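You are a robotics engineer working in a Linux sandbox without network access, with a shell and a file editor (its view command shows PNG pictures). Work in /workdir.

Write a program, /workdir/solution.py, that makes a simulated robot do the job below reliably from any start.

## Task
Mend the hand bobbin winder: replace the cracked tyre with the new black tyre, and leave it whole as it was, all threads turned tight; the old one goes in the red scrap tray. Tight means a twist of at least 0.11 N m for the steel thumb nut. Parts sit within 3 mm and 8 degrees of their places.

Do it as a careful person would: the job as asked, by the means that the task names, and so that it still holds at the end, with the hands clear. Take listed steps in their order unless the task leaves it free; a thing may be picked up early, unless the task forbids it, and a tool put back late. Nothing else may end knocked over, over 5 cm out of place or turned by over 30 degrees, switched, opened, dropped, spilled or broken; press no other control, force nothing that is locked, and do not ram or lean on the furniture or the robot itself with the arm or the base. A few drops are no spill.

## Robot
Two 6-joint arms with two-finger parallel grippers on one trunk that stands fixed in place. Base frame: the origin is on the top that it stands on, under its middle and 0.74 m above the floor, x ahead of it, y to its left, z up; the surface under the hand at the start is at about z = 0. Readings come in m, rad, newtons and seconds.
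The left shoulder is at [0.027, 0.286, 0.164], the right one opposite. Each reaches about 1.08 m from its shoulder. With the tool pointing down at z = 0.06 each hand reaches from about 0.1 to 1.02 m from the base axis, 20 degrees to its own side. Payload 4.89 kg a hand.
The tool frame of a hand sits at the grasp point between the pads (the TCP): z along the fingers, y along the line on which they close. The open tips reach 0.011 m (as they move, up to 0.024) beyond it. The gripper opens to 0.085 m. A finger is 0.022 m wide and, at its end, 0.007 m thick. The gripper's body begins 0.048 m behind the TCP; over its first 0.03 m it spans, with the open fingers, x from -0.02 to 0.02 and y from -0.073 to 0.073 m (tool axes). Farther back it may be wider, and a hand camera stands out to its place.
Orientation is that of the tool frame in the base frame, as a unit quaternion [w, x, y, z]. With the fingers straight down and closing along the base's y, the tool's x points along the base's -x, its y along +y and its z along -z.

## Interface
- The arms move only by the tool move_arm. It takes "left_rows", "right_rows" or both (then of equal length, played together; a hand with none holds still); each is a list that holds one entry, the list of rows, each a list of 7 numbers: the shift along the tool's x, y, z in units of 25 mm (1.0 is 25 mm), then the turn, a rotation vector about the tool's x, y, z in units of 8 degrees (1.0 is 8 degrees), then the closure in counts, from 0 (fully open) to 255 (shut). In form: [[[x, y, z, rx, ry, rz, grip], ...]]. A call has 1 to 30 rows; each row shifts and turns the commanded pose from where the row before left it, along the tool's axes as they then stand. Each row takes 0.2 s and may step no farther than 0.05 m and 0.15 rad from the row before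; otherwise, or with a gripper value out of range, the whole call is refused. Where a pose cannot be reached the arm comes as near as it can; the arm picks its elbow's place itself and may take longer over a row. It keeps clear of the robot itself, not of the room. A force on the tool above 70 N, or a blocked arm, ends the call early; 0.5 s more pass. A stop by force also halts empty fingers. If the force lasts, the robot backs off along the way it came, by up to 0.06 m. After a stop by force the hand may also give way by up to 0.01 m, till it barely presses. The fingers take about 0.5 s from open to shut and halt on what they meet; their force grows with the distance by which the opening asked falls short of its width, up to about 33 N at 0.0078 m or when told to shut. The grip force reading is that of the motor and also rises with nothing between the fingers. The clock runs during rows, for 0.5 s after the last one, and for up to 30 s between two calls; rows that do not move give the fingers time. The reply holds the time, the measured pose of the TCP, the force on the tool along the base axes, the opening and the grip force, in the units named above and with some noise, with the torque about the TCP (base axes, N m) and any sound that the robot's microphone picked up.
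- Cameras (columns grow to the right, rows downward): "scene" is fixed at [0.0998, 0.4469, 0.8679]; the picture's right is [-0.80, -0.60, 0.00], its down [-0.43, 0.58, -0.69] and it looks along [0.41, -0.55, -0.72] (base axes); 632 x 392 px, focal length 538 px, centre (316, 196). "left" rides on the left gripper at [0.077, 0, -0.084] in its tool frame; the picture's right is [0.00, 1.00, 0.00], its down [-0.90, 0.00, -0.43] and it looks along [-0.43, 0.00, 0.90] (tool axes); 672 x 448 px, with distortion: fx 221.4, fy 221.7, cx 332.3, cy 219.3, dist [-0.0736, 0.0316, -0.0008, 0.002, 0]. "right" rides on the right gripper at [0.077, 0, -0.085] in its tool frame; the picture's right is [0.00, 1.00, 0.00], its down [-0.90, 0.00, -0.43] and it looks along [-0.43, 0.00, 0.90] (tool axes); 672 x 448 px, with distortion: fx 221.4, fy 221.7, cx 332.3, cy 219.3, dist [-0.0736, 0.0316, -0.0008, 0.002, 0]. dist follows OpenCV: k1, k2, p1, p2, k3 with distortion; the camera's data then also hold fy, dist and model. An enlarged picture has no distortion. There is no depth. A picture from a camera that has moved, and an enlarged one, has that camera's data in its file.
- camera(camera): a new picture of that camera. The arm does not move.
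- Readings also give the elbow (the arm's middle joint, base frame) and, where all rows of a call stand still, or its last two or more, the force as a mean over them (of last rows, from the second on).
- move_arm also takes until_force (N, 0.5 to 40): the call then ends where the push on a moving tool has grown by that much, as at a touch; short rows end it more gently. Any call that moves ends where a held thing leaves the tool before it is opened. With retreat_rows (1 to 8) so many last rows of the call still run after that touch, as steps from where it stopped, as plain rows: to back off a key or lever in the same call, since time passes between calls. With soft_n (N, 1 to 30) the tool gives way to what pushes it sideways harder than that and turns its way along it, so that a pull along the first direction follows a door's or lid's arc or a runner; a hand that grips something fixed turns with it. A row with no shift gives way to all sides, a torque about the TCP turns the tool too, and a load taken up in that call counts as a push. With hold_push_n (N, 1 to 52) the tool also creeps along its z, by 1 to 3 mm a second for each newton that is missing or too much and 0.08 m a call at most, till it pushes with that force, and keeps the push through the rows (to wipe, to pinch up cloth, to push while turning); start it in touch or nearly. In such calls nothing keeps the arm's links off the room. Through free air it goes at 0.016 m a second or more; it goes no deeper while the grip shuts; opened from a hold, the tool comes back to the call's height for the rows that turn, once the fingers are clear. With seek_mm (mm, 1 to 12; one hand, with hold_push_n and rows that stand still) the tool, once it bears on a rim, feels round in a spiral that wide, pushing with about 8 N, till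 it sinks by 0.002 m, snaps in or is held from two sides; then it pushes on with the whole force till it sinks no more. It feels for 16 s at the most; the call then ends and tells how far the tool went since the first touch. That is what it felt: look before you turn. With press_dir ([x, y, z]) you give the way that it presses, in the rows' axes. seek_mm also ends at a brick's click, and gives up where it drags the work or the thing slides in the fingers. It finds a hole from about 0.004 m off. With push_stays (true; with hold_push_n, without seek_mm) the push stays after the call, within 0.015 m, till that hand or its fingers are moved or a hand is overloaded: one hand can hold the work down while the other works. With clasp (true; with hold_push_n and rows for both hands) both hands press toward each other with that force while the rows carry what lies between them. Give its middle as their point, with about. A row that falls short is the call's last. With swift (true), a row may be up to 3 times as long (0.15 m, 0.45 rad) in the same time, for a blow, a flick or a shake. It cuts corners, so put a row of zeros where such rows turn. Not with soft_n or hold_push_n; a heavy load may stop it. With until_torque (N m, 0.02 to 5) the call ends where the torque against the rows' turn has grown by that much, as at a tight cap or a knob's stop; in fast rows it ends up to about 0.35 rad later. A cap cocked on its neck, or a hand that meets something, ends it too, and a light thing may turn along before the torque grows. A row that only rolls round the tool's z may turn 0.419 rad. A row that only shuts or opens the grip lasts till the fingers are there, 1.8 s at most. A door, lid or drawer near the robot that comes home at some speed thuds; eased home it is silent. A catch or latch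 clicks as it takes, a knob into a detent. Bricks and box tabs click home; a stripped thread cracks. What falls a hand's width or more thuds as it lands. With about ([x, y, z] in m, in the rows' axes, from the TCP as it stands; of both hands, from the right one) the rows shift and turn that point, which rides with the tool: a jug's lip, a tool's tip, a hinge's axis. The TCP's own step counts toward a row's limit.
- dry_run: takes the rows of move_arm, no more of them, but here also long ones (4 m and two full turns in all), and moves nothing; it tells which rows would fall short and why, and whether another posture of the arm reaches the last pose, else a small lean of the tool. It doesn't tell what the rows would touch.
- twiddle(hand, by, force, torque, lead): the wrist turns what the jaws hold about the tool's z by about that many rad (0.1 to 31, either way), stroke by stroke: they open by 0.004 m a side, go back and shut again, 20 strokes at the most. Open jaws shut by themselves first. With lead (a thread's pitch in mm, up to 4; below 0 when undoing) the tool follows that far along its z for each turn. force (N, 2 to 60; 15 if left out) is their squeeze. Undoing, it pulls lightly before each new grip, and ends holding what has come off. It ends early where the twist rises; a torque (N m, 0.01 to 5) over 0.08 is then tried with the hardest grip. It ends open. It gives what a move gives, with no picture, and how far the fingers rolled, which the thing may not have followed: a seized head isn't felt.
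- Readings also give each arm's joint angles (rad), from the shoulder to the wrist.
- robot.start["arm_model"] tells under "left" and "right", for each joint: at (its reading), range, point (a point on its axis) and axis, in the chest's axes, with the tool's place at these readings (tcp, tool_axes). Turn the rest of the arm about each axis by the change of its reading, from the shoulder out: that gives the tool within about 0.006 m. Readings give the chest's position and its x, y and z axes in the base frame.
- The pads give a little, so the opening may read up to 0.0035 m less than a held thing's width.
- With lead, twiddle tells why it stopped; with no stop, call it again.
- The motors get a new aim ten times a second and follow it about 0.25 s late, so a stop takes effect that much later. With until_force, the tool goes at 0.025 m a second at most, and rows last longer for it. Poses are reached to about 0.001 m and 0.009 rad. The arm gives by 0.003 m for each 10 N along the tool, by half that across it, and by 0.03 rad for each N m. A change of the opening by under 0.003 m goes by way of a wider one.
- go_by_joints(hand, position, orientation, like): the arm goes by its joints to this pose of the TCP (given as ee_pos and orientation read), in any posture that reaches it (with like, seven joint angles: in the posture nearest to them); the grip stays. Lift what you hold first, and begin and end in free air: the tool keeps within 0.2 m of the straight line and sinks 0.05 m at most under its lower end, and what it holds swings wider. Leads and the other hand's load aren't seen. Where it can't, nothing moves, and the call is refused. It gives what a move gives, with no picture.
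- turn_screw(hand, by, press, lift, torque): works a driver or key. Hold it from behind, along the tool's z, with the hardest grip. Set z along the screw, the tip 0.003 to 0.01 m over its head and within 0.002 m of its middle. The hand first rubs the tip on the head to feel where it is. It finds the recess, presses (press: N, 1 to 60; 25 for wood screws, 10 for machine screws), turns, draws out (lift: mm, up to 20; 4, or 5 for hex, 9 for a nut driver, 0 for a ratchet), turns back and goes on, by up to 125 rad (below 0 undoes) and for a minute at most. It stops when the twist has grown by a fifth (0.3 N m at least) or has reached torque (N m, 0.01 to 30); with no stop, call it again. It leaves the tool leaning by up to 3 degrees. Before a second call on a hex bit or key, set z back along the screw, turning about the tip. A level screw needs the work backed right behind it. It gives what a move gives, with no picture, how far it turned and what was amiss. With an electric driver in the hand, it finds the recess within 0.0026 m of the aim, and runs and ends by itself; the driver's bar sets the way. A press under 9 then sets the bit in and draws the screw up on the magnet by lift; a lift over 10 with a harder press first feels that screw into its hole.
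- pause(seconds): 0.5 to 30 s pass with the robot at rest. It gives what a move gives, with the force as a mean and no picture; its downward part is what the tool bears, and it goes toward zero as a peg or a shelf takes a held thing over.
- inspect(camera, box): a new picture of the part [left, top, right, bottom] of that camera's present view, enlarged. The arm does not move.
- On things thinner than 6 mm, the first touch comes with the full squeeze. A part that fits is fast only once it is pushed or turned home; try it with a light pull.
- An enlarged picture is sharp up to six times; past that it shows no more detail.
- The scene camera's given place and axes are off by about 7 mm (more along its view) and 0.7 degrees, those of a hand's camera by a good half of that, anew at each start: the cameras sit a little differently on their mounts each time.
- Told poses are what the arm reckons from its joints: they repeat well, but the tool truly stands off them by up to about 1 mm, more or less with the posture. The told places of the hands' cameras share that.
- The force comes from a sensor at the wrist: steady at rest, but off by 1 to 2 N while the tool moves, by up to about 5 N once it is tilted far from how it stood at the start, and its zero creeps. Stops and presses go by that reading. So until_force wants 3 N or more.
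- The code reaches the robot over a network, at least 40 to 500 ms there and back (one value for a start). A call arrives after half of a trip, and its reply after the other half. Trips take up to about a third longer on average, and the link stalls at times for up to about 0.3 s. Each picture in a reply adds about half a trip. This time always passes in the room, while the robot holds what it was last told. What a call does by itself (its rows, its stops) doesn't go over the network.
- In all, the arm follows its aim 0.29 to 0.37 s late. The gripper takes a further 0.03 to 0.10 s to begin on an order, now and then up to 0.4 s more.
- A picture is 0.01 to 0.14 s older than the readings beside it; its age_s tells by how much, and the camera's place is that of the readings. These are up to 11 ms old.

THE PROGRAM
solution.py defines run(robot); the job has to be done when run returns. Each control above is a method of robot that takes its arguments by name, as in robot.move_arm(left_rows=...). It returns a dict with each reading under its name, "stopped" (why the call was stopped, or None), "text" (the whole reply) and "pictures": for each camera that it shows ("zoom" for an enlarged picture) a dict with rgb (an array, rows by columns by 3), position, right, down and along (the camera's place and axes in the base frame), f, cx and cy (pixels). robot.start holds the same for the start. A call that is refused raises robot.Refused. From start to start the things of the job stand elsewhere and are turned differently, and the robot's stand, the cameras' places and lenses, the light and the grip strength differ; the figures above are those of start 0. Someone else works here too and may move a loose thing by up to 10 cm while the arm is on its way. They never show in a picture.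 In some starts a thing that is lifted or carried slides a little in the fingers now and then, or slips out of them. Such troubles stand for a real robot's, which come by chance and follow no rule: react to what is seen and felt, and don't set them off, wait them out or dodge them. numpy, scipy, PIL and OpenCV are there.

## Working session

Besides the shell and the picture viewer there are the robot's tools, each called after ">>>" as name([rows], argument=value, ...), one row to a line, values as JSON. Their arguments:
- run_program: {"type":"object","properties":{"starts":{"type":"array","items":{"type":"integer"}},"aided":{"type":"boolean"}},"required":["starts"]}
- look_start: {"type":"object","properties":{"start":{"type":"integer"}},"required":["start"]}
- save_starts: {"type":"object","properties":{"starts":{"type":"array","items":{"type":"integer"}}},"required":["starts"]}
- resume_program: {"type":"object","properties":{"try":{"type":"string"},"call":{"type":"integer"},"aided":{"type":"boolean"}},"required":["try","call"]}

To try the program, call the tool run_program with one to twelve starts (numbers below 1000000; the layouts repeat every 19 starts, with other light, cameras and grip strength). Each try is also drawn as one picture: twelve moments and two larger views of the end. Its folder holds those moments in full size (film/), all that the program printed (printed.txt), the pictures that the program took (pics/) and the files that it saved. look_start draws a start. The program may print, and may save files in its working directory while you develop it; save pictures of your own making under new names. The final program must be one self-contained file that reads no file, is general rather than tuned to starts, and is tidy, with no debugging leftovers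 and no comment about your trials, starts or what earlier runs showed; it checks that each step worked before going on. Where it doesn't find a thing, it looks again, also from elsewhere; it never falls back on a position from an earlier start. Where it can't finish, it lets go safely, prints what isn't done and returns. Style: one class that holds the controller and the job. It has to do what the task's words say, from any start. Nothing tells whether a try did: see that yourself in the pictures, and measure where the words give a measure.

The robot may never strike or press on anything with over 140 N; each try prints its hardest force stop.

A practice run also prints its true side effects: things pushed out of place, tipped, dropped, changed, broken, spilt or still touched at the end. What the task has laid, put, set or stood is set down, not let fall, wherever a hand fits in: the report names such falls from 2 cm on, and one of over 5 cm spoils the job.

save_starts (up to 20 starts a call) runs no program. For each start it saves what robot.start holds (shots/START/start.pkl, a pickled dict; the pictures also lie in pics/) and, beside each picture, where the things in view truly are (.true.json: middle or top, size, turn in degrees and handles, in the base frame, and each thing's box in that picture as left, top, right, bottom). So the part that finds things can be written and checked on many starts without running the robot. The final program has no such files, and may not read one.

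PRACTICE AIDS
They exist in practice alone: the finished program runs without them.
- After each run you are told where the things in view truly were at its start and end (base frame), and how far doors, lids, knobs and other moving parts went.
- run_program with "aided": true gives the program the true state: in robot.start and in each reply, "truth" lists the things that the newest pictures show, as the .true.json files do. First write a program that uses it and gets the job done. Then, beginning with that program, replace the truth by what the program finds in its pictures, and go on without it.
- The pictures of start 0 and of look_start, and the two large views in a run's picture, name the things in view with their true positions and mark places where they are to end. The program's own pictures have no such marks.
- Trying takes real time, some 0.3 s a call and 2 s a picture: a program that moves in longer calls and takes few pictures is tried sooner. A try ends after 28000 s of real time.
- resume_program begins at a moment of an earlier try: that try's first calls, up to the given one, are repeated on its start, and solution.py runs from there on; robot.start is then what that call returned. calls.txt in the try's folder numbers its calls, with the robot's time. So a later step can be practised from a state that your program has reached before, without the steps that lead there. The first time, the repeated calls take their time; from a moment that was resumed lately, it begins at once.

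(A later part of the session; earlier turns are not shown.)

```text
v t 32.9 p [0.3231, 0.0642, 0.1152] q [0.001, 1.0, -0.002, -0.001] F [-0.1, -0.6, -0.6] T [0.1, -0.01, -0.01] gap 0.0851 ff 0.1 stop None []
touch t 40.9 p [0.3229, 0.0641, 0.104] q [-0.001, 0.708, -0.706, 0.002] F [-0.2, 0.4, 0.7] T [-0.04, -0.01, 0.02] gap 0.0 ff 21.5 stop stopped in row 14 (right hand): the force on the tool changed by as much as was asked; the commanded pose now lies on the row's line, as far along as the tool got []

start 3: the program ran to its end; ended at 43 s after 28 calls; force stops 0; side effects: none; picture: runs/009_start3/film.png
truly, at the start (base frame, m): drive wheel middle [0.373, -0.07, 0.054], turned -90.0 degrees; black tyre middle [0.27, -0.102, 0.014], turned 64.0 degrees; brass flange middle [0.373, -0.136, 0.05], turned -90.0 degrees; teal bobbin middle [0.373, -0.136, 0.059], turned -90.0 degrees; axle cap middle [0.373, -0.07, 0.058], turned -90.0 degrees; steel thumb nut middle [0.373, -0.136, 0.073], turned -90.0 degrees; cracked tyre middle [0.373, -0.136, 0.04], turned -90.0 degrees; scrap top [0.393, 0.14, 0.013], turned -90.0 degrees; pink baby t-shirt middle [0.427, -0.596, 0.033], its own corners (two of the hem, then the upper outer ends) [[0.462, -0.573, 0.007], [0.478, -0.638, 0.002], [0.463, -0.659, 0.001], [0.359, -0.542, 0.001]], the middle of its top edge [0.447, -0.634, 0.041], 21% lying open; red scrap tray middle [0.393, 0.14, 0.02], turned -90.0 degrees; hand winder leaflet middle [0.641, -0.1, 0.133], turned -90.0 degrees; hand winder base middle [0.373, -0.1, 0.043], turned -90.0 degrees; yellow baby t-shirt middle [0.426, 0.405, 0.032], its own corners (two of the hem, then the upper outer ends) [[0.478, 0.438, 0.002],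 [0.443, 0.413, 0.002], [0.35, 0.453, 0.006], [0.471, 0.314, 0.001]], the middle of its top edge [0.35, 0.356, 0.008], 24% lying open; cream project board middle [0.373, -0.1, 0.005], turned -90.0 degrees
truly, at the end (base frame, m): drive wheel middle [0.373, -0.07, 0.054], turned -90.0 degrees; black tyre middle [0.27, -0.102, 0.014], turned 64.0 degrees; brass flange middle [0.373, -0.136, 0.05], turned -90.0 degrees; teal bobbin middle [0.373, -0.136, 0.059], turned -90.0 degrees; axle cap middle [0.373, -0.07, 0.058], turned -90.0 degrees; steel thumb nut middle [0.373, -0.136, 0.073], turned -90.0 degrees; cracked tyre middle [0.373, -0.136, 0.04], turned -90.0 degrees; scrap top [0.393, 0.14, 0.013], turned -90.0 degrees; hand winder base middle [0.373, -0.1, 0.043], turned -90.0 degrees; cream project board middle [0.373, -0.1, 0.005], turned -90.0 degrees; red scrap tray middle [0.393, 0.14, 0.02], turned -90.0 degrees; hand winder leaflet middle [0.641, -0.1, 0.133], turned -90.0 degrees; yellow baby t-shirt middle [0.426, 0.405, 0.032], its own corners (two of the hem, then the upper outer ends) [[0.478, 0.438, 0.002], [0.443, 0.413, 0.002], [0.35, 0.453, 0.006], [0.471, 0.314, 0.001]], the middle of its top edge [0.35, 0.356, 0.008], 24% lying open
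survey t 5.0 p [0.3001, -0.0795, 0.3798] q [0.0, 0.0, 1.0, 0.0] F [-0.2, -0.1, 0.1] T [0.01, -0.05, 0.01] gap 0.0852 ff 0.1 stop None []
dict_keys(['stopped', 'text', 'taken', 'truth', 'pictures'])
l t 9.4 p [0.4212, 0.3642, 0.4197] q [0.001, 0.0, 1.0, -0.002] F [0.2, 0.4, 0.0] T [-0.06, 0.05, 0.01] gap 0.0852 ff 0.1 stop None []
v t 14.9 p [0.3727, -0.1358, 0.1692] q [0.0, -0.707, 0.708, 0.0] F [-0.4, -1.0, 0.7] T [0.14, -0.04, 0.02] gap 0.0852 ff 0.0 stop None []
v t 16.4 p [0.3737, -0.1365, 0.1153] q [0.0, -0.707, 0.708, 0.0] F [-0.2, -0.3, 0.7] T [0.06, -0.03, 0.0] gap 0.0852 ff 0.0 stop None []
v t 19.5 p [0.3726, -0.1364, 0.1151] q [0.001, -0.089, 0.996, -0.001] F [0.0, -0.3, 0.6] T [0.06, 0.01, 0.0] gap 0.0852 ff 0.1 stop None []
v t 22.6 p [0.3734, -0.1351, 0.1157] q [-0.002, 0.573, 0.82, 0.0] F [0.4, 0.1, 0.0] T [0.0, 0.06, 0.02] gap 0.0852 ff 0.1 stop None []
v t 27.7 p [0.3734, -0.135, 0.1152] q [-0.002, -0.705, 0.709, -0.001] F [0.0, -0.2, 0.6] T [0.02, -0.01, 0.02] gap 0.0852 ff 0.0 stop None []
v t 31.1 p [0.3728, -0.136, 0.1155] q [-0.001, 1.0, 0.002, -0.001] F [0.1, 0.0, -0.1] T [0.01, 0.02, 0.02] gap 0.0852 ff 0.0 stop None []
touch t 38.6 p [0.3726, -0.1365, 0.1042] q [-0.002, 0.708, -0.706, 0.001] F [0.0, 0.1, 1.4] T [-0.02, 0.01, 0.01] gap 0.0 ff 26.6 stop stopped in row 14 (right hand): the force on the tool changed by as much as was asked; the commanded pose now lies on the row's line, as far along as the tool got []

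start 4: the program ran to its end; ended at 49 s after 28 calls; force stops 0; side effects: none; picture: runs/009_start4/film.png
truly, at the start (base frame, m): drive wheel middle [0.323, -0.02, 0.054], turned -90.0 degrees; black tyre middle [0.365, -0.3, 0.014], turned 158.0 degrees; brass flange middle [0.323, -0.086, 0.05], turned -90.0 degrees; teal bobbin middle [0.323, -0.086, 0.059], turned -90.0 degrees; axle cap middle [0.323, -0.02, 0.058], turned -90.0 degrees; steel thumb nut middle [0.323, -0.086, 0.073], turned -90.0 degrees; cracked tyre middle [0.323, -0.087, 0.04], turned -90.0 degrees; scrap top [0.343, 0.19, 0.013], turned -90.0 degrees; hand winder leaflet middle [0.594, -0.052, 0.133], turned -90.0 degrees; red scrap tray middle [0.343, 0.19, 0.02], turned -90.0 degrees; pink baby t-shirt middle [0.377, -0.547, 0.033], its own corners (two of the hem, then the upper outer ends) [[0.411, -0.523, 0.007], [0.427, -0.589, 0.002], [0.413, -0.609, 0.001], [0.309, -0.492, 0.001]], the middle of its top edge [0.397, -0.585, 0.041], 21% lying open
truly, at the end (base frame, m): drive wheel middle [0.323, -0.02, 0.054], turned -90.0 degrees; black tyre middle [0.365, -0.3, 0.014], turned 158.0 degrees; brass flange middle [0.323, -0.086, 0.05], turned -90.0 degrees; teal bobbin middle [0.323, -0.086, 0.059], turned -90.0 degrees; axle cap middle [0.323, -0.02, 0.058], turned -90.0 degrees; steel thumb nut middle [0.323, -0.086, 0.073], turned -90.0 degrees; cracked tyre middle [0.323, -0.086, 0.04], turned -90.0 degrees; scrap top [0.343, 0.19, 0.013], turned -90.0 degrees; pink baby t-shirt middle [0.377, -0.547, 0.033], its own corners (two of the hem, then the upper outer ends) [[0.411, -0.523, 0.007], [0.427, -0.589, 0.002], [0.413, -0.609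, 0.001], [0.309, -0.492, 0.001]], the middle of its top edge [0.397, -0.585, 0.041], 21% lying open; hand winder base middle [0.323, -0.05, 0.043], turned -90.0 degrees; cream project board middle [0.323, -0.05, 0.005], turned -90.0 degrees; hand winder leaflet middle [0.594, -0.052, 0.133], turned -90.0 degrees; yellow baby t-shirt middle [0.376, 0.454, 0.032], its own corners (two of the hem, then the upper outer ends) [[0.429, 0.488, 0.002], [0.393, 0.463, 0.002], [0.301, 0.503, 0.006], [0.422, 0.364, 0.001]], the middle of its top edge [0.3, 0.406, 0.008], 24% lying open
survey t 4.1 p [0.2993, -0.08, 0.3803] q [0.001, 0.0, 1.0, 0.0] F [0.6, -0.3, -0.6] T [0.06, 0.09, 0.01] gap 0.0851 ff 0.0 stop None []
dict_keys(['stopped', 'text', 'taken', 'truth', 'pictures'])
l t 9.2 p [0.42, 0.4135, 0.42] q [0.001, 0.0, 1.0, -0.001] F [0.4, -0.8, 0.1] T [0.13, 0.05, 0.02] gap 0.0851 ff 0.0 stop None []
v t 15.7 p [0.3234, -0.0858, 0.1697] q [-0.001, 0.709, -0.705, 0.003] F [0.6, -0.8, -0.5] T [0.12, 0.08, 0.0] gap 0.0851 ff 0.1 stop None []
v t 17.6 p [0.3231, -0.086, 0.1151] q [0.001, -0.706, 0.708, 0.002] F [0.5, 0.3, -0.1] T [-0.05, 0.08, 0.02] gap 0.0851 ff 0.1 stop None []
v t 21.1 p [0.3231, -0.0861, 0.1151] q [0.001, -0.088, 0.996, 0.0] F [-0.1, 1.0, -0.5] T [-0.12, -0.02, 0.0] gap 0.0851 ff 0.1 stop None []
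v t 24.7 p [0.3232, -0.0862, 0.1148] q [0.0, 0.573, 0.82, -0.001] F [0.3, 0.3, 0.0] T [-0.05, 0.06, 0.02] gap 0.0851 ff 0.1 stop None []
v t 30.2 p [0.3232, -0.086, 0.1151] q [0.001, -0.705, 0.71, 0.002] F [-0.2, -0.2, -0.9] T [0.04, -0.02, 0.02] gap 0.0851 ff 0.1 stop None []
v t 34.2 p [0.3224, -0.0866, 0.1148] q [0.002, 1.0, 0.002, 0.002] F [0.7, 0.3, -0.9] T [-0.04, 0.1, 0.0] gap 0.0851 ff 0.0 stop None []
touch t 42.1 p [0.3233, -0.0854, 0.1042] q [0.002, 0.708, -0.707, -0.001] F [1.0, -0.6, -0.1] T [0.08, 0.11, 0.02] gap 0.0 ff 34.9 stop stopped in row 13 (right hand): the force on the tool changed by as much as was asked; the commanded pose now lies on the row's line, as far along as the tool got []

start 5: the program ran to its end; ended at 46 s after 28 calls; force stops 0; side effects: none; picture: runs/009_start5/film.png
truly, at the start (base frame, m): drive wheel middle [0.223, 0.03, 0.054], turned -90.0 degrees; black tyre middle [0.246, -0.126, 0.014], turned -88.0 degrees; brass flange middle [0.223, -0.036, 0.05], turned -90.0 degrees; teal bobbin middle [0.223, -0.036, 0.059], turned -90.0 degrees; axle cap middle [0.223, 0.03, 0.058], turned -90.0 degrees; steel thumb nut middle [0.223, -0.036, 0.073], turned -90.0 degrees; cracked tyre middle [0.223, -0.037, 0.04], turned -90.0 degrees; scrap top [0.243, 0.24, 0.013], turned -90.0 degrees; hand winder leaflet middle [0.491, 0.0, 0.133], turned -90.0 degrees; red scrap tray middle [0.243, 0.24, 0.02], turned -90.0 degrees; pink baby t-shirt middle [0.277, -0.497, 0.033], its own corners (two of the hem, then the upper outer ends) [[0.311, -0.473, 0.007], [0.327, -0.539, 0.002], [0.313, -0.559, 0.001], [0.209, -0.442, 0.001]], the middle of its top edge [0.297, -0.535, 0.041], 21% lying open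; hand winder base middle [0.223, 0.0, 0.043], turned -90.0 degrees
truly, at the end (base frame, m): drive wheel middle [0.223, 0.03, 0.054], turned -90.0 degrees; winder pulley middle [0.223, -0.036, 0.038], turned -90.0 degrees; black tyre middle [0.246, -0.126, 0.014], turned -88.0 degrees; brass flange middle [0.223, -0.036, 0.05], turned -90.0 degrees; teal bobbin middle [0.223, -0.036, 0.059], turned -90.0 degrees; axle cap middle [0.223, 0.03, 0.058], turned -90.0 degrees; steel thumb nut middle [0.223, -0.036, 0.073], turned -90.0 degrees; cracked tyre middle [0.223, -0.036, 0.04], turned -90.0 degrees; scrap top [0.243, 0.24, 0.013], turned -90.0 degrees; hand winder base middle [0.223, 0.0, 0.043], turned -90.0 degrees; cream project board middle [0.223, 0.0, 0.005], turned -90.0 degrees; hand winder leaflet middle [0.491, 0.0, 0.133], turned -90.0 degrees; red scrap tray middle [0.243, 0.24, 0.02], turned -90.0 degrees; pink baby t-shirt middle [0.277, -0.497, 0.033], its own corners (two of the hem, then the upper outer ends) [[0.311, -0.473, 0.007], [0.327, -0.539, 0.002], [0.313, -0.559, 0.001], [0.209, -0.442, 0.001]], the middle of its top edge [0.297, -0.535, 0.041], 21% lying open; yellow baby t-shirt middle [0.276, 0.504, 0.032], its own corners (two of the hem, then the upper outer ends) [[0.329, 0.538, 0.002], [0.293, 0.513, 0.002], [0.201, 0.553, 0.006], [0.322, 0.414, 0.001]], the middle of its top edge [0.2, 0.456, 0.008], 24% lying open
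survey t 4.4 p [0.2998, -0.0805, 0.38] q [0.0, 0.0, 1.0, 0.0] F [0.3, -0.3, 0.0] T [0.02, 0.02, 0.0] gap 0.0852 ff 0.1 stop None []
dict_keys(['stopped', 'text', 'taken', 'truth', 'pictures'])
l t 9.6 p [0.4206, 0.4641, 0.4195] q [-0.001, -0.001, 1.0, -0.001] F [-0.3, 0.4, -0.3] T [-0.07, -0.06, 0.01] gap 0.0852 ff 0.1 stop None []
v t 15.6 p [0.2233, -0.0356, 0.1697] q [-0.003, 0.708, -0.707, -0.003] F [0.1, -0.3, 0.0] T [0.03, 0.0, 0.01] gap 0.0852 ff 0.1 stop None []
v t 17.3 p [0.2233, -0.0362, 0.1153] q [0.001, 0.708, -0.707, 0.0] F [0.1, 0.1, 0.2] T [-0.03, 0.01, 0.01] gap 0.0852 ff 0.1 stop None []
v t 20.6 p [0.2233, -0.0362, 0.1151] q [-0.001, -0.086, 0.996, -0.001] F [0.3, 0.1, -0.2] T [-0.02, 0.04, 0.01] gap 0.0852 ff 0.1 stop None []
v t 23.9 p [0.2234, -0.0363, 0.1149] q [0.002, 0.572, 0.82, 0.0] F [0.0, 0.3, 0.2] T [-0.05, 0.01, 0.01] gap 0.0852 ff 0.0 stop None []
v t 29.2 p [0.2233, -0.0363, 0.1151] q [0.002, -0.707, 0.708, 0.002] F [0.1, 0.2, -0.3] T [-0.04, 0.01, 0.01] gap 0.0852 ff 0.0 stop None []
v t 32.9 p [0.2232, -0.0363, 0.1156] q [0.001, 1.0, 0.0, -0.001] F [0.1, 0.2, 0.0] T [-0.04, 0.01, 0.02] gap 0.0852 ff 0.0 stop None []
touch t 40.6 p [0.2233, -0.0359, 0.1041] q [0.0, -0.707, 0.707, 0.0] F [0.2, -0.3, 1.1] T [0.02, 0.05, 0.01] gap 0.0 ff 32.1 stop stopped in row 14 (right hand): the force on the tool changed by as much as was asked; the commanded pose now lies on the row's line, as far along as the tool got []

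start 6: the program ran to its end; ended at 45 s after 28 calls; force stops 0; side effects: none; picture: runs/009_start6/film.png
truly, at the start (base frame, m): drive wheel middle [0.273, 0.03, 0.054], turned -90.0 degrees; black tyre middle [0.221, -0.2, 0.014], turned -56.0 degrees; brass flange middle [0.273, -0.036, 0.05], turned -90.0 degrees; teal bobbin middle [0.273, -0.036, 0.059], turned -90.0 degrees; axle cap middle [0.273, 0.03, 0.058], turned -90.0 degrees; steel thumb nut middle [0.273, -0.036, 0.073], turned -90.0 degrees; cracked tyre middle [0.273, -0.037, 0.04], turned -90.0 degrees; scrap top [0.293, 0.24, 0.013], turned -90.0 degrees; hand winder leaflet middle [0.541, 0.0, 0.133], turned -90.0 degrees; red scrap tray middle [0.293, 0.24, 0.02], turned -90.0 degrees; yellow baby t-shirt middle [0.326, 0.504, 0.032], its own corners (two of the hem, then the upper outer ends) [[0.379, 0.538, 0.002], [0.343, 0.513, 0.002], [0.251, 0.553, 0.006], [0.372, 0.414, 0.001]], the middle of its top edge [0.25, 0.456, 0.008], 24% lying open; pink baby t-shirt middle [0.327, -0.497, 0.033], its own corners (two of the hem, then the upper outer ends) [[0.361, -0.473, 0.007], [0.377, -0.539, 0.002], [0.363, -0.559, 0.001], [0.259, -0.442, 0.001]], the middle of its top edge [0.347, -0.535, 0.041], 21% lying open; hand winder base middle [0.273, 0.0, 0.043], turned -90.0 degrees; cream project board middle [0.273, 0.0, 0.005], turned -90.0 degrees
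truly, at the end (base frame, m): drive wheel middle [0.273, 0.03, 0.054], turned -90.0 degrees; black tyre middle [0.221, -0.2, 0.014], turned -56.0 degrees; brass flange middle [0.273, -0.036, 0.05], turned -90.0 degrees; teal bobbin middle [0.273, -0.036, 0.059], turned -90.0 degrees; steel thumb nut middle [0.273, -0.036, 0.073], turned -90.0 degrees; cracked tyre middle [0.273, -0.036, 0.04], turned -90.0 degrees; scrap top [0.293, 0.24, 0.013], turned -90.0 degrees; hand winder base middle [0.273, 0.0, 0.043], turned -90.0 degrees; cream project board middle [0.273, 0.0, 0.005], turned -90.0 degrees; pink baby t-shirt middle [0.327, -0.497, 0.033], its own corners (two of the hem, then the upper outer ends) [[0.361, -0.473, 0.007], [0.377, -0.539, 0.002], [0.363, -0.559, 0.001], [0.259, -0.442, 0.001]], the middle of its top edge [0.347, -0.535, 0.041], 21% lying open; hand winder leaflet middle [0.541, 0.0, 0.133], turned -90.0 degrees; yellow baby t-shirt middle [0.326, 0.504, 0.032], its own corners (two of the hem, then the upper outer ends) [[0.379, 0.538, 0.002], [0.343, 0.513, 0.002], [0.251, 0.553, 0.006], [0.372, 0.414, 0.001]], the middle of its top edge [0.25, 0.456, 0.008], 24% lying open; red scrap tray middle [0.293, 0.24, 0.02], turned -90.0 degrees
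survey t 4.2 p [0.2995, -0.0797, 0.38] q [0.001, 0.0, 1.0, 0.0] F [0.5, 0.0, -0.4] T [0.04, 0.06, 0.02] gap 0.0853 ff 0.2 stop None []
dict_keys(['stopped', 'text', 'taken', 'truth', 'pictures'])
l t 9.2 p [0.4195, 0.4635, 0.421] q [0.0, 0.001, 1.0, -0.001] F [0.3, -0.2, 0.4] T [0.03, 0.04, 0.0] gap 0.0853 ff 0.2 stop None []
v t 15.1 p [0.2724, -0.0363, 0.1702] q [-0.002, -0.706, 0.708, 0.0] F [0.2, -0.2, 0.1] T [0.03, 0.01, 0.01] gap 0.0853 ff 0.0 stop None []
v t 16.7 p [0.273, -0.0362, 0.1151] q [-0.002, -0.706, 0.708, 0.0] F [0.4, -0.1, -0.5] T [0.03, 0.04, 0.01] gap 0.0853 ff 0.1 stop None []
v t 20.0 p [0.2731, -0.0361, 0.1151] q [0.001, -0.09, 0.996, 0.0] F [-0.1, 0.1, -0.1] T [0.01, -0.02, 0.04] gap 0.0853 ff 0.1 stop None []
v t 23.4 p [0.2731, -0.0361, 0.1149] q [0.0, 0.574, 0.819, -0.001] F [0.0, -0.3, 0.1] T [0.05, -0.01, 0.03] gap 0.0853 ff 0.0 stop None []
v t 28.7 p [0.2731, -0.0359, 0.1147] q [0.001, -0.707, 0.707, 0.002] F [0.2, -0.3, -0.3] T [0.04, 0.0, 0.02] gap 0.0853 ff 0.0 stop None []
v t 32.4 p [0.2729, -0.0358, 0.1152] q [0.001, 1.0, 0.0, 0.001] F [-0.1, -0.4, 0.0] T [0.08, -0.03, 0.01] gap 0.0853 ff 0.0 stop None []
touch t 40.0 p [0.2729, -0.0359, 0.1041] q [0.0, -0.707, 0.707, 0.0] F [-0.1, -0.3, 0.6] T [0.08, -0.01, 0.02] gap 0.0 ff 22.7 stop stopped in row 13 (right hand): the force on the tool changed by as much as was asked; the commanded pose now lies on the row's line, as far along as the tool got []

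start 8: the program ran to its end; ended at 45 s after 28 calls; force stops 0; side effects: none; picture: runs/009_start8/film.png
truly, at the start (base frame, m): drive wheel middle [0.323, 0.03, 0.054], turned -90.0 degrees; black tyre middle [0.22, -0.129, 0.014], turned -164.0 degrees; brass flange middle [0.323, -0.036, 0.05], turned -90.0 degrees; teal bobbin middle [0.323, -0.036, 0.059], turned -90.0 degrees; axle cap middle [0.323, 0.03, 0.058], turned -90.0 degrees; steel thumb nut middle [0.323, -0.036, 0.073], turned -90.0 degrees; cracked tyre middle [0.323, -0.037, 0.04], turned -90.0 degrees; scrap top [0.343, 0.24, 0.013], turned -90.0 degrees; hand winder leaflet middle [0.599, -0.036, 0.133], turned -89.0 degrees; hand winder base middle [0.323, 0.0, 0.043], turned -90.0 degrees; pink baby t-shirt middle [0.377, -0.497, 0.033], its own corners (two of the hem, then the upper outer ends) [[0.411, -0.473, 0.007], [0.427, -0.539, 0.002], [0.413, -0.559, 0.001], [0.309, -0.442, 0.001]], the middle of its top edge [0.397, -0.535, 0.041], 21% lying open; red scrap tray middle [0.343, 0.24, 0.02], turned -90.0 degrees; cream project board middle [0.323, 0.0, 0.005], turned -90.0 degrees
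truly, at the end (base frame, m): drive wheel middle [0.323, 0.03, 0.054], turned -90.0 degrees; black tyre middle [0.22, -0.129, 0.014], turned -164.0 degrees; brass flange middle [0.323, -0.036, 0.05], turned -90.0 degrees; teal bobbin middle [0.323, -0.036, 0.059], turned -90.0 degrees; axle cap middle [0.323, 0.03, 0.058], turned -90.0 degrees; steel thumb nut middle [0.323, -0.036, 0.073], turned -90.0 degrees; cracked tyre middle [0.323, -0.036, 0.04], turned -90.0 degrees; scrap top [0.343, 0.24, 0.013], turned -90.0 degrees; hand winder base middle [0.323, 0.0, 0.043], turned -90.0 degrees; cream project board middle [0.323, 0.0, 0.005], turned -90.0 degrees; hand winder leaflet middle [0.599, -0.036, 0.133], turned -89.0 degrees; red scrap tray middle [0.343, 0.24, 0.02], turned -90.0 degrees; yellow baby t-shirt middle [0.376, 0.504, 0.032], its own corners (two of the hem, then the upper outer ends) [[0.429, 0.538, 0.002], [0.393, 0.513, 0.002], [0.301, 0.553, 0.006], [0.422, 0.414, 0.001]], the middle of its top edge [0.3, 0.456, 0.008], 24% lying open; pink baby t-shirt middle [0.377, -0.497, 0.033], its own corners (two of the hem, then the upper outer ends) [[0.411, -0.473, 0.007], [0.427, -0.539, 0.002], [0.413, -0.559, 0.001], [0.309, -0.442, 0.001]], the middle of its top edge [0.397, -0.535, 0.041], 21% lying open
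survey t 4.4 p [0.2996, -0.0794, 0.3802] q [0.0, 0.0, 1.0, -0.001] F [0.3, -0.1, 0.2] T [0.03, 0.03, -0.02] gap 0.0851 ff 0.0 stop None []
dict_keys(['stopped', 'text', 'taken', 'truth', 'pictures'])
l t 8.9 p [0.4196, 0.4641, 0.4194] q [0.001, 0.0, 1.0, -0.002] F [0.3, -0.2, -0.1] T [0.04, 0.06, 0.01] gap 0.0851 ff 0.0 stop None []
v t 14.8 p [0.3228, -0.036, 0.1701] q [-0.001, 0.708, -0.706, -0.002] F [-0.3, -0.2, 0.5] T [0.05, -0.04, -0.01] gap 0.0851 ff 0.0 stop None []
v t 16.4 p [0.323, -0.0357, 0.115] q [0.001, 0.709, -0.705, 0.001] F [-0.4, 0.5, 0.7] T [-0.06, -0.04, 0.0] gap 0.0851 ff 0.1 stop None []
v t 19.9 p [0.323, -0.0358, 0.1147] q [-0.001, -0.086, 0.996, -0.002] F [-0.3, 0.3, 0.8] T [-0.04, -0.06, 0.0] gap 0.0851 ff 0.1 stop None []
v t 23.1 p [0.3233, -0.0357, 0.1146] q [0.001, 0.574, 0.819, 0.004] F [-0.4, 0.4, 0.2] T [-0.07, -0.04, -0.02] gap 0.0851 ff 0.1 stop None []
v t 28.3 p [0.323, -0.0358, 0.1146] q [-0.002, -0.706, 0.708, 0.001] F [0.0, 0.1, -0.1] T [0.01, 0.0, -0.02] gap 0.0851 ff 0.1 stop None []
v t 31.9 p [0.323, -0.0359, 0.1149] q [0.002, 1.0, -0.001, 0.001] F [-0.2, 0.1, -0.2] T [-0.01, -0.02, -0.01] gap 0.0851 ff 0.1 stop None []
touch t 39.8 p [0.3234, -0.036, 0.1038] q [-0.002, 0.708, -0.707, 0.001] F [0.1, 0.5, 1.0] T [-0.05, 0.01, 0.01] gap 0.0 ff 24.7 stop stopped in row 14 (right hand): the force on the tool changed by as much as was asked; the commanded pose now lies on the row's line, as far along as the tool got []

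start 9: the program ran to its end; ended at 55 s after 28 calls; force stops 0; side effects: none; picture: runs/009_start9/film.png
truly, at the start (base frame, m): drive wheel middle [0.273, 0.03, 0.054], turned -90.0 degrees; black tyre middle [0.195, -0.272, 0.014], turned 45.0 degrees; brass flange middle [0.273, -0.036, 0.05], turned -90.0 degrees; teal bobbin middle [0.273, -0.036, 0.059], turned -90.0 degrees; axle cap middle [0.273, 0.03, 0.058], turned -90.0 degrees; steel thumb nut middle [0.273, -0.036, 0.073], turned -90.0 degrees; cracked tyre middle [0.273, -0.037, 0.04], turned -90.0 degrees; scrap top [0.293, 0.24, 0.013], turned -90.0 degrees; hand winder leaflet middle [0.541, 0.0, 0.133], turned -90.0 degrees; hand winder base middle [0.273, 0.0, 0.043], turned -90.0 degrees; cream project board middle [0.273, 0.0, 0.005], turned -90.0 degrees; pink baby t-shirt middle [0.327, -0.497, 0.033], its own corners (two of the hem, then the upper outer ends) [[0.361, -0.473, 0.007], [0.377, -0.539, 0.002], [0.363, -0.559, 0.001], [0.259, -0.442, 0.001]], the middle of its top edge [0.347, -0.535, 0.041], 21% lying open; red scrap tray middle [0.293, 0.24, 0.02], turned -90.0 degrees
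truly, at the end (base frame, m): drive wheel middle [0.273, 0.03, 0.054], turned -90.0 degrees; black tyre middle [0.195, -0.272, 0.014], turned 45.0 degrees; brass flange middle [0.273, -0.036, 0.05], turned -90.0 degrees; teal bobbin middle [0.273, -0.036, 0.059], turned -90.0 degrees; axle cap middle [0.273, 0.03, 0.058], turned -90.0 degrees; steel thumb nut middle [0.273, -0.036, 0.073], turned -90.0 degrees; cracked tyre middle [0.273, -0.036, 0.04], turned -90.0 degrees; scrap top [0.293, 0.24, 0.013], turned -90.0 degrees; pink baby t-shirt middle [0.327, -0.497, 0.033], its own corners (two of the hem, then the upper outer ends) [[0.361, -0.473, 0.007], [0.377, -0.539, 0.002], [0.363, -0.559, 0.001], [0.259, -0.442, 0.001]], the middle of its top edge [0.347, -0.535, 0.041], 21% lying open; hand winder base middle [0.273, 0.0, 0.043], turned -90.0 degrees; cream project board middle [0.273, 0.0, 0.005], turned -90.0 degrees; yellow baby t-shirt middle [0.326, 0.504, 0.032], its own corners (two of the hem, then the upper outer ends) [[0.379, 0.538, 0.002], [0.343, 0.513, 0.002], [0.251, 0.553, 0.006], [0.372, 0.414, 0.001]], the middle of its top edge [0.25, 0.456, 0.008], 24% lying open; hand winder leaflet middle [0.541, 0.0, 0.133], turned -90.0 degrees
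survey t 5.0 p [0.3004, -0.0806, 0.38] q [-0.001, 0.001, 1.0, -0.001] F [0.4, -0.2, 0.3] T [0.02, 0.06, 0.0] gap 0.0853 ff 0.0 stop None []
dict_keys(['stopped', 'text', 'taken', 'truth', 'pictures'])
l t 11.3 p [0.4193, 0.4643, 0.4201] q [0.001, 0.0, 1.0, -0.002] F [-0.1, -1.1, 0.7] T [0.16, -0.02, -0.01] gap 0.0853 ff 0.0 stop None []
v t 18.6 p [0.273, -0.0361, 0.1697] q [-0.002, -0.705, 0.709, 0.001] F [-0.4, -0.3, 0.2] T [0.05, -0.04, 0.01] gap 0.0853 ff 0.0 stop None []
v t 21.0 p [0.2733, -0.036, 0.1154] q [-0.001, 0.709, -0.705, 0.0] F [0.0, 0.2, -0.2] T [-0.04, 0.0, 0.02] gap 0.0853 ff 0.0 stop None []
v t 25.1 p [0.2732, -0.0361, 0.1152] q [0.0, -0.086, 0.996, -0.003] F [0.1, -0.2, 0.7] T [0.02, 0.01, 0.02] gap 0.0853 ff 0.0 stop None []
v t 29.1 p [0.2734, -0.036, 0.115] q [-0.002, 0.574, 0.819, 0.002] F [-0.4, 0.1, 0.3] T [-0.03, -0.05, 0.01] gap 0.0853 ff 0.0 stop None []
v t 35.1 p [0.2732, -0.0359, 0.1151] q [0.002, 0.707, -0.707, 0.001] F [-0.4, -0.1, 0.2] T [0.01, -0.05, -0.01] gap 0.0853 ff 0.1 stop None []
v t 39.5 p [0.2737, -0.0362, 0.1149] q [0.001, 1.0, 0.002, 0.002] F [0.1, 0.4, 0.4] T [-0.07, 0.0, 0.01] gap 0.0853 ff 0.1 stop None []
touch t 48.2 p [0.2731, -0.0355, 0.1039] q [0.001, -0.705, 0.71, -0.001] F [-0.5, 0.0, 0.9] T [-0.04, -0.05, 0.01] gap 0.0 ff 25.4 stop stopped in row 14 (right hand): the force on the tool changed by as much as was asked; the commanded pose now lies on the row's line, as far along as the tool got []

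start 11: the program ran to its end; ended at 44 s after 28 calls; force stops 0; side effects: none; picture: runs/009_start11/film.png
truly, at the start (base frame, m): drive wheel middle [0.373, -0.07, 0.054], turned -90.0 degrees; black tyre middle [0.47, -0.047, 0.014], turned 136.0 degrees; brass flange middle [0.373, -0.136, 0.05], turned -90.0 degrees; teal bobbin middle [0.373, -0.136, 0.059], turned -90.0 degrees; axle cap middle [0.373, -0.07, 0.058], turned -90.0 degrees; steel thumb nut middle [0.373, -0.136, 0.073], turned -90.0 degrees; cracked tyre middle [0.373, -0.137, 0.04], turned -90.0 degrees; scrap top [0.393, 0.14, 0.013], turned -90.0 degrees; hand winder leaflet middle [0.646, -0.037, 0.133], turned -89.0 degrees; red scrap tray middle [0.393, 0.14, 0.02], turned -90.0 degrees; hand winder base middle [0.373, -0.1, 0.043], turned -90.0 degrees; cream project board middle [0.373, -0.1, 0.005], turned -90.0 degrees; yellow baby t-shirt middle [0.426, 0.404, 0.032], its own corners (two of the hem, then the upper outer ends) [[0.479, 0.438, 0.002], [0.443, 0.413, 0.002], [0.351, 0.453, 0.006], [0.472, 0.314, 0.001]], the middle of its top edge [0.35, 0.356, 0.008], 24% lying open; pink baby t-shirt middle [0.427, -0.597, 0.033], its own corners (two of the hem, then the upper outer ends) [[0.461, -0.573, 0.007], [0.477, -0.639, 0.002], [0.463, -0.659, 0.001], [0.359, -0.542, 0.001]], the middle of its top edge [0.447, -0.635, 0.041], 21% lying open
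truly, at the end (base frame, m): drive wheel middle [0.373, -0.07, 0.054], turned -90.0 degrees; black tyre middle [0.47, -0.047, 0.014], turned 136.0 degrees; brass flange middle [0.373, -0.136, 0.05], turned -90.0 degrees; teal bobbin middle [0.373, -0.136, 0.059], turned -90.0 degrees; axle cap middle [0.373, -0.07, 0.058], turned -90.0 degrees; steel thumb nut middle [0.373, -0.136, 0.073], turned -90.0 degrees; cracked tyre middle [0.373, -0.136, 0.04], turned -90.0 degrees; scrap top [0.393, 0.14, 0.013], turned -90.0 degrees; hand winder base middle [0.373, -0.1, 0.043], turned -90.0 degrees; cream project board middle [0.373, -0.1, 0.005], turned -90.0 degrees; hand winder leaflet middle [0.646, -0.037, 0.133], turned -89.0 degrees; red scrap tray middle [0.393, 0.14, 0.02], turned -90.0 degrees; yellow baby t-shirt middle [0.426, 0.404, 0.032], its own corners (two of the hem, then the upper outer ends) [[0.479, 0.438, 0.002], [0.443, 0.413, 0.002], [0.351, 0.453, 0.006], [0.472, 0.314, 0.001]], the middle of its top edge [0.35, 0.356, 0.008], 24% lying open
survey t 4.2 p [0.2997, -0.0804, 0.3804] q [0.001, 0.001, 1.0, 0.0] F [-0.3, 0.1, 0.3] T [0.0, -0.06, 0.01] gap 0.0853 ff 0.1 stop None []
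dict_keys(['stopped', 'text', 'taken', 'truth', 'pictures'])
l t 8.5 p [0.4198, 0.3638, 0.4204] q [-0.001, 0.001, 1.0, -0.001] F [-0.3, -0.6, 0.1] T [0.11, -0.06, 0.01] gap 0.0853 ff 0.1 stop None []
v t 14.3 p [0.3726, -0.1364, 0.1699] q [0.001, -0.706, 0.708, 0.001] F [0.2, -0.2, 0.3] T [0.02, 0.03, 0.02] gap 0.0853 ff 0.0 stop None []
v t 15.9 p [0.3738, -0.1356, 0.1151] q [0.001, 0.709, -0.705, 0.004] F [-0.6, 0.2, 0.6] T [-0.04, -0.1, 0.04] gap 0.0853 ff 0.0 stop None []
v t 19.3 p [0.3727, -0.1361, 0.115] q [-0.001, -0.085, 0.996, 0.0] F [-0.5, 0.1, 0.7] T [-0.01, -0.08, 0.03] gap 0.0853 ff 0.1 stop None []
v t 22.5 p [0.3727, -0.1361, 0.1147] q [-0.001, 0.573, 0.82, 0.001] F [-0.3, 0.1, 0.4] T [-0.02, -0.04, 0.02] gap 0.0853 ff 0.0 stop None []
v t 27.7 p [0.3726, -0.1359, 0.1149] q [-0.001, -0.706, 0.708, 0.003] F [-0.6, 0.1, 0.2] T [-0.02, -0.08, 0.03] gap 0.0853 ff 0.0 stop None []
v t 31.3 p [0.3719, -0.1365, 0.1145] q [0.0, 1.0, 0.0, 0.001] F [-0.5, 0.3, -0.2] T [-0.04, -0.07, 0.02] gap 0.0853 ff 0.0 stop None []
touch t 38.8 p [0.3736, -0.136, 0.1041] q [0.001, -0.706, 0.708, 0.0] F [-0.8, 0.8, 0.2] T [-0.12, -0.12, 0.03] gap 0.0 ff 22.8 stop stopped in row 14 (right hand): the force on the tool changed by as much as was asked; the commanded pose now lies on the row's line, as far along as the tool got []

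start 12: the program ran to its end; ended at 51 s after 28 calls; force stops 0; side effects: none; picture: runs/009_start12/film.png
truly, at the start (base frame, m): drive wheel middle [0.323, 0.03, 0.054], turned -90.0 degrees; black tyre middle [0.204, -0.187, 0.014], turned 160.0 degrees; brass flange middle [0.323, -0.036, 0.05], turned -90.0 degrees; teal bobbin middle [0.323, -0.036, 0.059], turned -90.0 degrees; axle cap middle [0.323, 0.03, 0.058], turned -90.0 degrees; steel thumb nut middle [0.323, -0.036, 0.073], turned -90.0 degrees; cracked tyre middle [0.323, -0.037, 0.04], turned -90.0 degrees; scrap top [0.343, 0.24, 0.013], turned -90.0 degrees; hand winder leaflet middle [0.591, 0.0, 0.133], turned -90.0 degrees; red scrap tray middle [0.343, 0.24, 0.02], turned -90.0 degrees; yellow baby t-shirt middle [0.376, 0.504, 0.032], its own corners (two of the hem, then the upper outer ends) [[0.429, 0.538, 0.002], [0.393, 0.513, 0.002], [0.301, 0.553, 0.006], [0.422, 0.414, 0.001]], the middle of its top edge [0.3, 0.456, 0.008], 24% lying open; pink baby t-shirt middle [0.377, -0.497, 0.033], its own corners (two of the hem, then the upper outer ends) [[0.411, -0.473, 0.007], [0.427, -0.539, 0.002], [0.413, -0.559, 0.001], [0.309, -0.442, 0.001]], the middle of its top edge [0.397, -0.535, 0.041], 21% lying open; hand winder base middle [0.323, 0.0, 0.043], turned -90.0 degrees
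truly, at the end (base frame, m): drive wheel middle [0.323, 0.03, 0.054], turned -90.0 degrees; black tyre middle [0.204, -0.187, 0.014], turned 160.0 degrees; brass flange middle [0.323, -0.036, 0.05], turned -90.0 degrees; teal bobbin middle [0.323, -0.036, 0.059], turned -90.0 degrees; axle cap middle [0.323, 0.03, 0.058], turned -90.0 degrees; steel thumb nut middle [0.323, -0.036, 0.073], turned -90.0 degrees; cracked tyre middle [0.323, -0.036, 0.04], turned -90.0 degrees; scrap top [0.343, 0.24, 0.013], turned -90.0 degrees; hand winder base middle [0.323, 0.0, 0.043], turned -90.0 degrees; cream project board middle [0.323, 0.0, 0.005], turned -90.0 degrees; pink baby t-shirt middle [0.377, -0.497, 0.033], its own corners (two of the hem, then the upper outer ends) [[0.411, -0.473, 0.007], [0.427, -0.539, 0.002], [0.413, -0.559, 0.001], [0.309, -0.442, 0.001]], the middle of its top edge [0.397, -0.535, 0.041], 21% lying open; yellow baby t-shirt middle [0.376, 0.504, 0.032], its own corners (two of the hem, then the upper outer ends) [[0.429, 0.538, 0.002], [0.393, 0.513, 0.002], [0.301, 0.553, 0.006], [0.422, 0.414, 0.001]], the middle of its top edge [0.3, 0.456, 0.008], 24% lying open; hand winder leaflet middle [0.591, 0.0, 0.133], turned -90.0 degrees
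survey t 4.7 p [0.3004, -0.0796, 0.3798] q [0.0, 0.0, 1.0, 0.0] F [-0.2, 0.2, 0.7] T [-0.03, -0.01, -0.01] gap 0.0853 ff 0.1 stop None []
dict_keys(['stopped', 'text', 'taken', 'truth', 'pictures'])
l t 10.9 p [0.4196, 0.4638, 0.4196] q [0.001, 0.0, 1.0, -0.002] F [-0.2, -0.1, 0.4] T [0.02, -0.05, -0.01] gap 0.0853 ff 0.1 stop None []
v t 17.7 p [0.323, -0.0352, 0.1706] q [-0.002, -0.706, 0.708, -0.001] F [-0.8, 0.2, 0.1] T [-0.03, -0.11, 0.0] gap 0.0853 ff 0.1 stop None []
v t 19.8 p [0.3226, -0.0364, 0.1151] q [-0.003, 0.708, -0.706, -0.001] F [-0.7, 0.5, -0.2] T [-0.06, -0.11, 0.0] gap 0.0853 ff 0.0 stop None []
v t 23.4 p [0.3229, -0.0359, 0.115] q [0.0, -0.086, 0.996, 0.001] F [-0.2, 0.9, 0.2] T [-0.11, -0.03, 0.0] gap 0.0853 ff 0.0 stop None []
v t 27.1 p [0.323, -0.036, 0.1147] q [0.001, 0.572, 0.82, 0.0] F [-0.8, 0.4, -0.4] T [-0.06, -0.12, 0.0] gap 0.0853 ff 0.0 stop None []
v t 32.7 p [0.3233, -0.0358, 0.1148] q [0.001, 0.707, -0.707, -0.002] F [-0.2, 0.0, 0.0] T [-0.01, -0.03, -0.01] gap 0.0853 ff 0.2 stop None []
v t 36.8 p [0.3233, -0.0358, 0.1145] q [0.001, 1.0, 0.0, -0.001] F [-0.6, -0.2, 0.2] T [0.04, -0.09, 0.0] gap 0.0853 ff 0.0 stop None []
touch t 44.8 p [0.3235, -0.0357, 0.1039] q [0.0, -0.707, 0.707, 0.001] F [-0.5, 0.3, 1.3] T [-0.04, -0.09, -0.01] gap 0.0 ff 24.7 stop stopped in row 13 (right hand): the force on the tool changed by as much as was asked; the commanded pose now lies on the row's line, as far along as the tool got []

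start 17: the program ran to its end; ended at 50 s after 28 calls; force stops 0; side effects: none; picture: runs/009_start17/film.png
truly, at the start (base frame, m): drive wheel middle [0.323, -0.07, 0.054], turned -90.0 degrees; winder pulley middle [0.323, -0.136, 0.038], turned -90.0 degrees; black tyre middle [0.283, -0.371, 0.014], turned -40.0 degrees; brass flange middle [0.323, -0.136, 0.05], turned -90.0 degrees; teal bobbin middle [0.323, -0.136, 0.059], turned -90.0 degrees; axle cap middle [0.323, -0.07, 0.058], turned -90.0 degrees; steel thumb nut middle [0.323, -0.136, 0.073], turned -90.0 degrees; cracked tyre middle [0.323, -0.136, 0.04], turned -90.0 degrees; scrap top [0.343, 0.14, 0.013], turned -90.0 degrees; hand winder leaflet middle [0.591, -0.1, 0.133], turned -90.0 degrees; pink baby t-shirt middle [0.377, -0.596, 0.033], its own corners (two of the hem, then the upper outer ends) [[0.412, -0.573, 0.007], [0.428, -0.638, 0.002], [0.413, -0.659, 0.001], [0.309, -0.542, 0.001]], the middle of its top edge [0.397, -0.634, 0.041], 21% lying open; red scrap tray middle [0.343, 0.14, 0.02], turned -90.0 degrees; hand winder base middle [0.323, -0.1, 0.043], turned -90.0 degrees; cream project board middle [0.323, -0.1, 0.005], turned -90.0 degrees
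truly, at the end (base frame, m): drive wheel middle [0.323, -0.07, 0.054], turned -90.0 degrees; black tyre middle [0.283, -0.371, 0.014], turned -40.0 degrees; brass flange middle [0.323, -0.136, 0.05], turned -90.0 degrees; teal bobbin middle [0.323, -0.136, 0.059], turned -90.0 degrees; axle cap middle [0.323, -0.07, 0.058], turned -90.0 degrees; steel thumb nut middle [0.323, -0.136, 0.073], turned -90.0 degrees; cracked tyre middle [0.323, -0.136, 0.04], turned -90.0 degrees; scrap top [0.343, 0.14, 0.013], turned -90.0 degrees; pink baby t-shirt middle [0.377, -0.596, 0.033], its own corners (two of the hem, then the upper outer ends) [[0.412, -0.573, 0.007], [0.428, -0.638, 0.002], [0.413, -0.659, 0.001], [0.309, -0.542, 0.001]], the middle of its top edge [0.397, -0.634, 0.041], 21% lying open; hand winder base middle [0.323, -0.1, 0.043], turned -90.0 degrees; cream project board middle [0.323, -0.1, 0.005], turned -90.0 degrees; yellow baby t-shirt middle [0.376, 0.405, 0.032], its own corners (two of the hem, then the upper outer ends) [[0.428, 0.438, 0.002], [0.393, 0.413, 0.002], [0.3, 0.453, 0.006], [0.421, 0.314, 0.001]], the middle of its top edge [0.3, 0.356, 0.008], 24% lying open; hand winder leaflet middle [0.591, -0.1, 0.133], turned -90.0 degrees
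survey t 6.6 p [0.3003, -0.0796, 0.3808] q [-0.002, 0.0, 1.0, 0.0] F [0.4, 0.1, 0.6] T [-0.01, 0.05, -0.02] gap 0.0853 ff 0.1 stop None []
dict_keys(['stopped', 'text', 'taken', 'truth', 'pictures'])
l t 12.0 p [0.4211, 0.3632, 0.4204] q [0.0, 0.0, 1.0, -0.002] F [0.0, -0.4, 0.4] T [0.07, 0.01, 0.0] gap 0.0853 ff 0.0 stop None []
v t 18.2 p [0.323, -0.1361, 0.1698] q [-0.001, -0.706, 0.708, -0.001] F [0.4, 0.0, 0.0] T [-0.02, 0.08, 0.0] gap 0.0853 ff 0.1 stop None []
v t 20.0 p [0.3233, -0.136, 0.1151] q [0.0, 0.709, -0.705, 0.0] F [0.5, -0.6, 0.4] T [0.08, 0.06, 0.0] gap 0.0853 ff 0.1 stop None []
v t 23.6 p [0.3232, -0.136, 0.1149] q [0.0, -0.084, 0.996, -0.001] F [-0.1, 0.1, 0.1] T [-0.02, -0.03, 0.0] gap 0.0853 ff 0.1 stop None []
v t 27.0 p [0.3232, -0.136, 0.1147] q [0.0, 0.571, 0.821, 0.002] F [0.1, 0.1, -0.4] T [0.0, 0.02, 0.0] gap 0.0853 ff 0.1 stop None []
v t 32.4 p [0.3232, -0.1358, 0.1149] q [0.003, 0.707, -0.707, -0.003] F [0.7, 0.1, -0.1] T [-0.02, 0.12, -0.01] gap 0.0853 ff 0.1 stop None []
v t 36.2 p [0.323, -0.1357, 0.115] q [-0.002, 1.0, 0.0, 0.003] F [0.1, 0.0, -0.4] T [0.01, 0.01, -0.01] gap 0.0853 ff 0.0 stop None []
touch t 44.0 p [0.323, -0.1356, 0.1041] q [-0.001, 0.708, -0.706, 0.001] F [1.0, 0.5, 1.1] T [-0.07, 0.13, -0.01] gap 0.0 ff 25.6 stop stopped in row 13 (right hand): the force on the tool changed by as much as was asked; the commanded pose now lies on the row's line, as far along as the tool got []
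```

```bash
cd /workdir; ls runs; ls runs/009*; grep touch runs/0*/printed.txt | tail -12 | cut -c1-150
```

```text
002_start0
003_start0
004_start0
005_start0
006_start0
007_start0
008_start0
009_start0
009_start1
009_start11
009_start12
009_start17
009_start2
009_start3
009_start4
009_start5
009_start6
009_start8
009_start9
runs/009_start0:
calls.txt
film
film.png
log.pkl
pics
printed.txt
solution.py

runs/009_start1:
calls.txt
film
film.png
log.pkl
pics
printed.txt
solution.py

runs/009_start11:
calls.txt
film
film.png
log.pkl
pics
printed.txt
solution.py

runs/009_start12:
calls.txt
film
film.png
log.pkl
pics
printed.txt
solution.py

runs/009_start17:
calls.txt
film
film.png
log.pkl
pics
printed.txt
solution.py

runs/009_start2:
calls.txt
film
film.png
log.pkl
pics
printed.txt
solution.py

runs/009_start3:
calls.txt
film
film.png
log.pkl
pics
printed.txt
solution.py

runs/009_start4:
calls.txt
film
film.png
log.pkl
pics
printed.txt
solution.py

runs/009_start5:
calls.txt
film
film.png
log.pkl
pics
printed.txt
solution.py

runs/009_start6:
calls.txt
film
film.png
log.pkl
pics
printed.txt
solution.py

runs/009_start8:
calls.txt
film
film.png
log.pkl
pics
printed.txt
solution.py

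runs/009_start9:
calls.txt
film
film.png
log.pkl
pics
printed.txt
solution.py
runs/009_start0/printed.txt:touch t 40.9 p [0.3725, -0.036, 0.104] q [0.001, 0.708, -0.706, 0.001] F [0.0, 0.2, 0.7] T [-0.02, 0.02, 0.03] gap 0.0 ff 
runs/009_start1/printed.txt:touch t 40.5 p [0.3232, 0.0144, 0.1042] q [-0.001, 0.708, -0.706, -0.001] F [1.0, -0.1, 1.0] T [-0.01, 0.11, 0.01] gap 0.0
runs/009_start11/printed.txt:touch t 38.8 p [0.3736, -0.136, 0.1041] q [0.001, -0.706, 0.708, 0.0] F [-0.8, 0.8, 0.2] T [-0.12, -0.12, 0.03] gap 0.0 f
runs/009_start12/printed.txt:touch t 44.8 p [0.3235, -0.0357, 0.1039] q [0.0, -0.707, 0.707, 0.001] F [-0.5, 0.3, 1.3] T [-0.04, -0.09, -0.01] gap 0.0
runs/009_start17/printed.txt:touch t 44.0 p [0.323, -0.1356, 0.1041] q [-0.001, 0.708, -0.706, 0.001] F [1.0, 0.5, 1.1] T [-0.07, 0.13, -0.01] gap 0.0
runs/009_start2/printed.txt:touch t 40.9 p [0.3229, 0.0641, 0.104] q [-0.001, 0.708, -0.706, 0.002] F [-0.2, 0.4, 0.7] T [-0.04, -0.01, 0.02] gap 0.0 
runs/009_start3/printed.txt:touch t 38.6 p [0.3726, -0.1365, 0.1042] q [-0.002, 0.708, -0.706, 0.001] F [0.0, 0.1, 1.4] T [-0.02, 0.01, 0.01] gap 0.0 
runs/009_start4/printed.txt:touch t 42.1 p [0.3233, -0.0854, 0.1042] q [0.002, 0.708, -0.707, -0.001] F [1.0, -0.6, -0.1] T [0.08, 0.11, 0.02] gap 0.0
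runs/009_start5/printed.txt:touch t 40.6 p [0.2233, -0.0359, 0.1041] q [0.0, -0.707, 0.707, 0.0] F [0.2, -0.3, 1.1] T [0.02, 0.05, 0.01] gap 0.0 ff 32
runs/009_start6/printed.txt:touch t 40.0 p [0.2729, -0.0359, 0.1041] q [0.0, -0.707, 0.707, 0.0] F [-0.1, -0.3, 0.6] T [0.08, -0.01, 0.02] gap 0.0 ff 
runs/009_start8/printed.txt:touch t 39.8 p [0.3234, -0.036, 0.1038] q [-0.002, 0.708, -0.707, 0.001] F [0.1, 0.5, 1.0] T [-0.05, 0.01, 0.01] gap 0.0 f
runs/009_start9/printed.txt:touch t 48.2 p [0.2731, -0.0355, 0.1039] q [0.001, -0.705, 0.71, -0.001] F [-0.5, 0.0, 0.9] T [-0.04, -0.05, 0.01] gap 0.0
```

```bash
cd /workdir; cat > dat.py <<'E'
import pickle,cv2,glob,numpy as np
def load(run,s):
    L=pickle.load(open(f'runs/{run}_start{s}/log.pkl','rb'))
    for e in L:
        if 'pic' in e: e['pic']['rgb']=cv2.imdecode(e['pic']['rgb'],1)
    return L
def sheet(ims,cols,scale,out='pics/m.png'):
    ims=[cv2.resize(i,None,fx=scale,fy=scale,interpolation=cv2.INTER_AREA) for i in ims]
    h=max(i.shape[0] for i in ims);w=max(i.shape[1] for i in ims)
    W=np.zeros((h*((len(ims)+cols-1)//cols),w*cols,3),np.uint8)
    for k,i in enumerate(ims): W[h*(k//cols):h*(k//cols)+i.shape[0],w*(k%cols):w*(k%cols)+i.shape[1]]=i
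    cv2.imwrite(out,W[...,::-1])
S9=[0,1,2,3,4,5,6,8,9,11,12,17]
E
python3 -c "
from dat import *
D={s:load('009',s) for s in S9}
sheet([e['pic']['rgb'] for s in S9 for e in D[s] if e['tag']=='survey'],3,0.7,'pics/m1.png')
sheet([e['pic']['rgb'][:,112:560] for s in S9 for e in D[s][5:7]+D[s][7:8]+D[s][-1:]],8,0.45)
"
```

```text
(no output)
```

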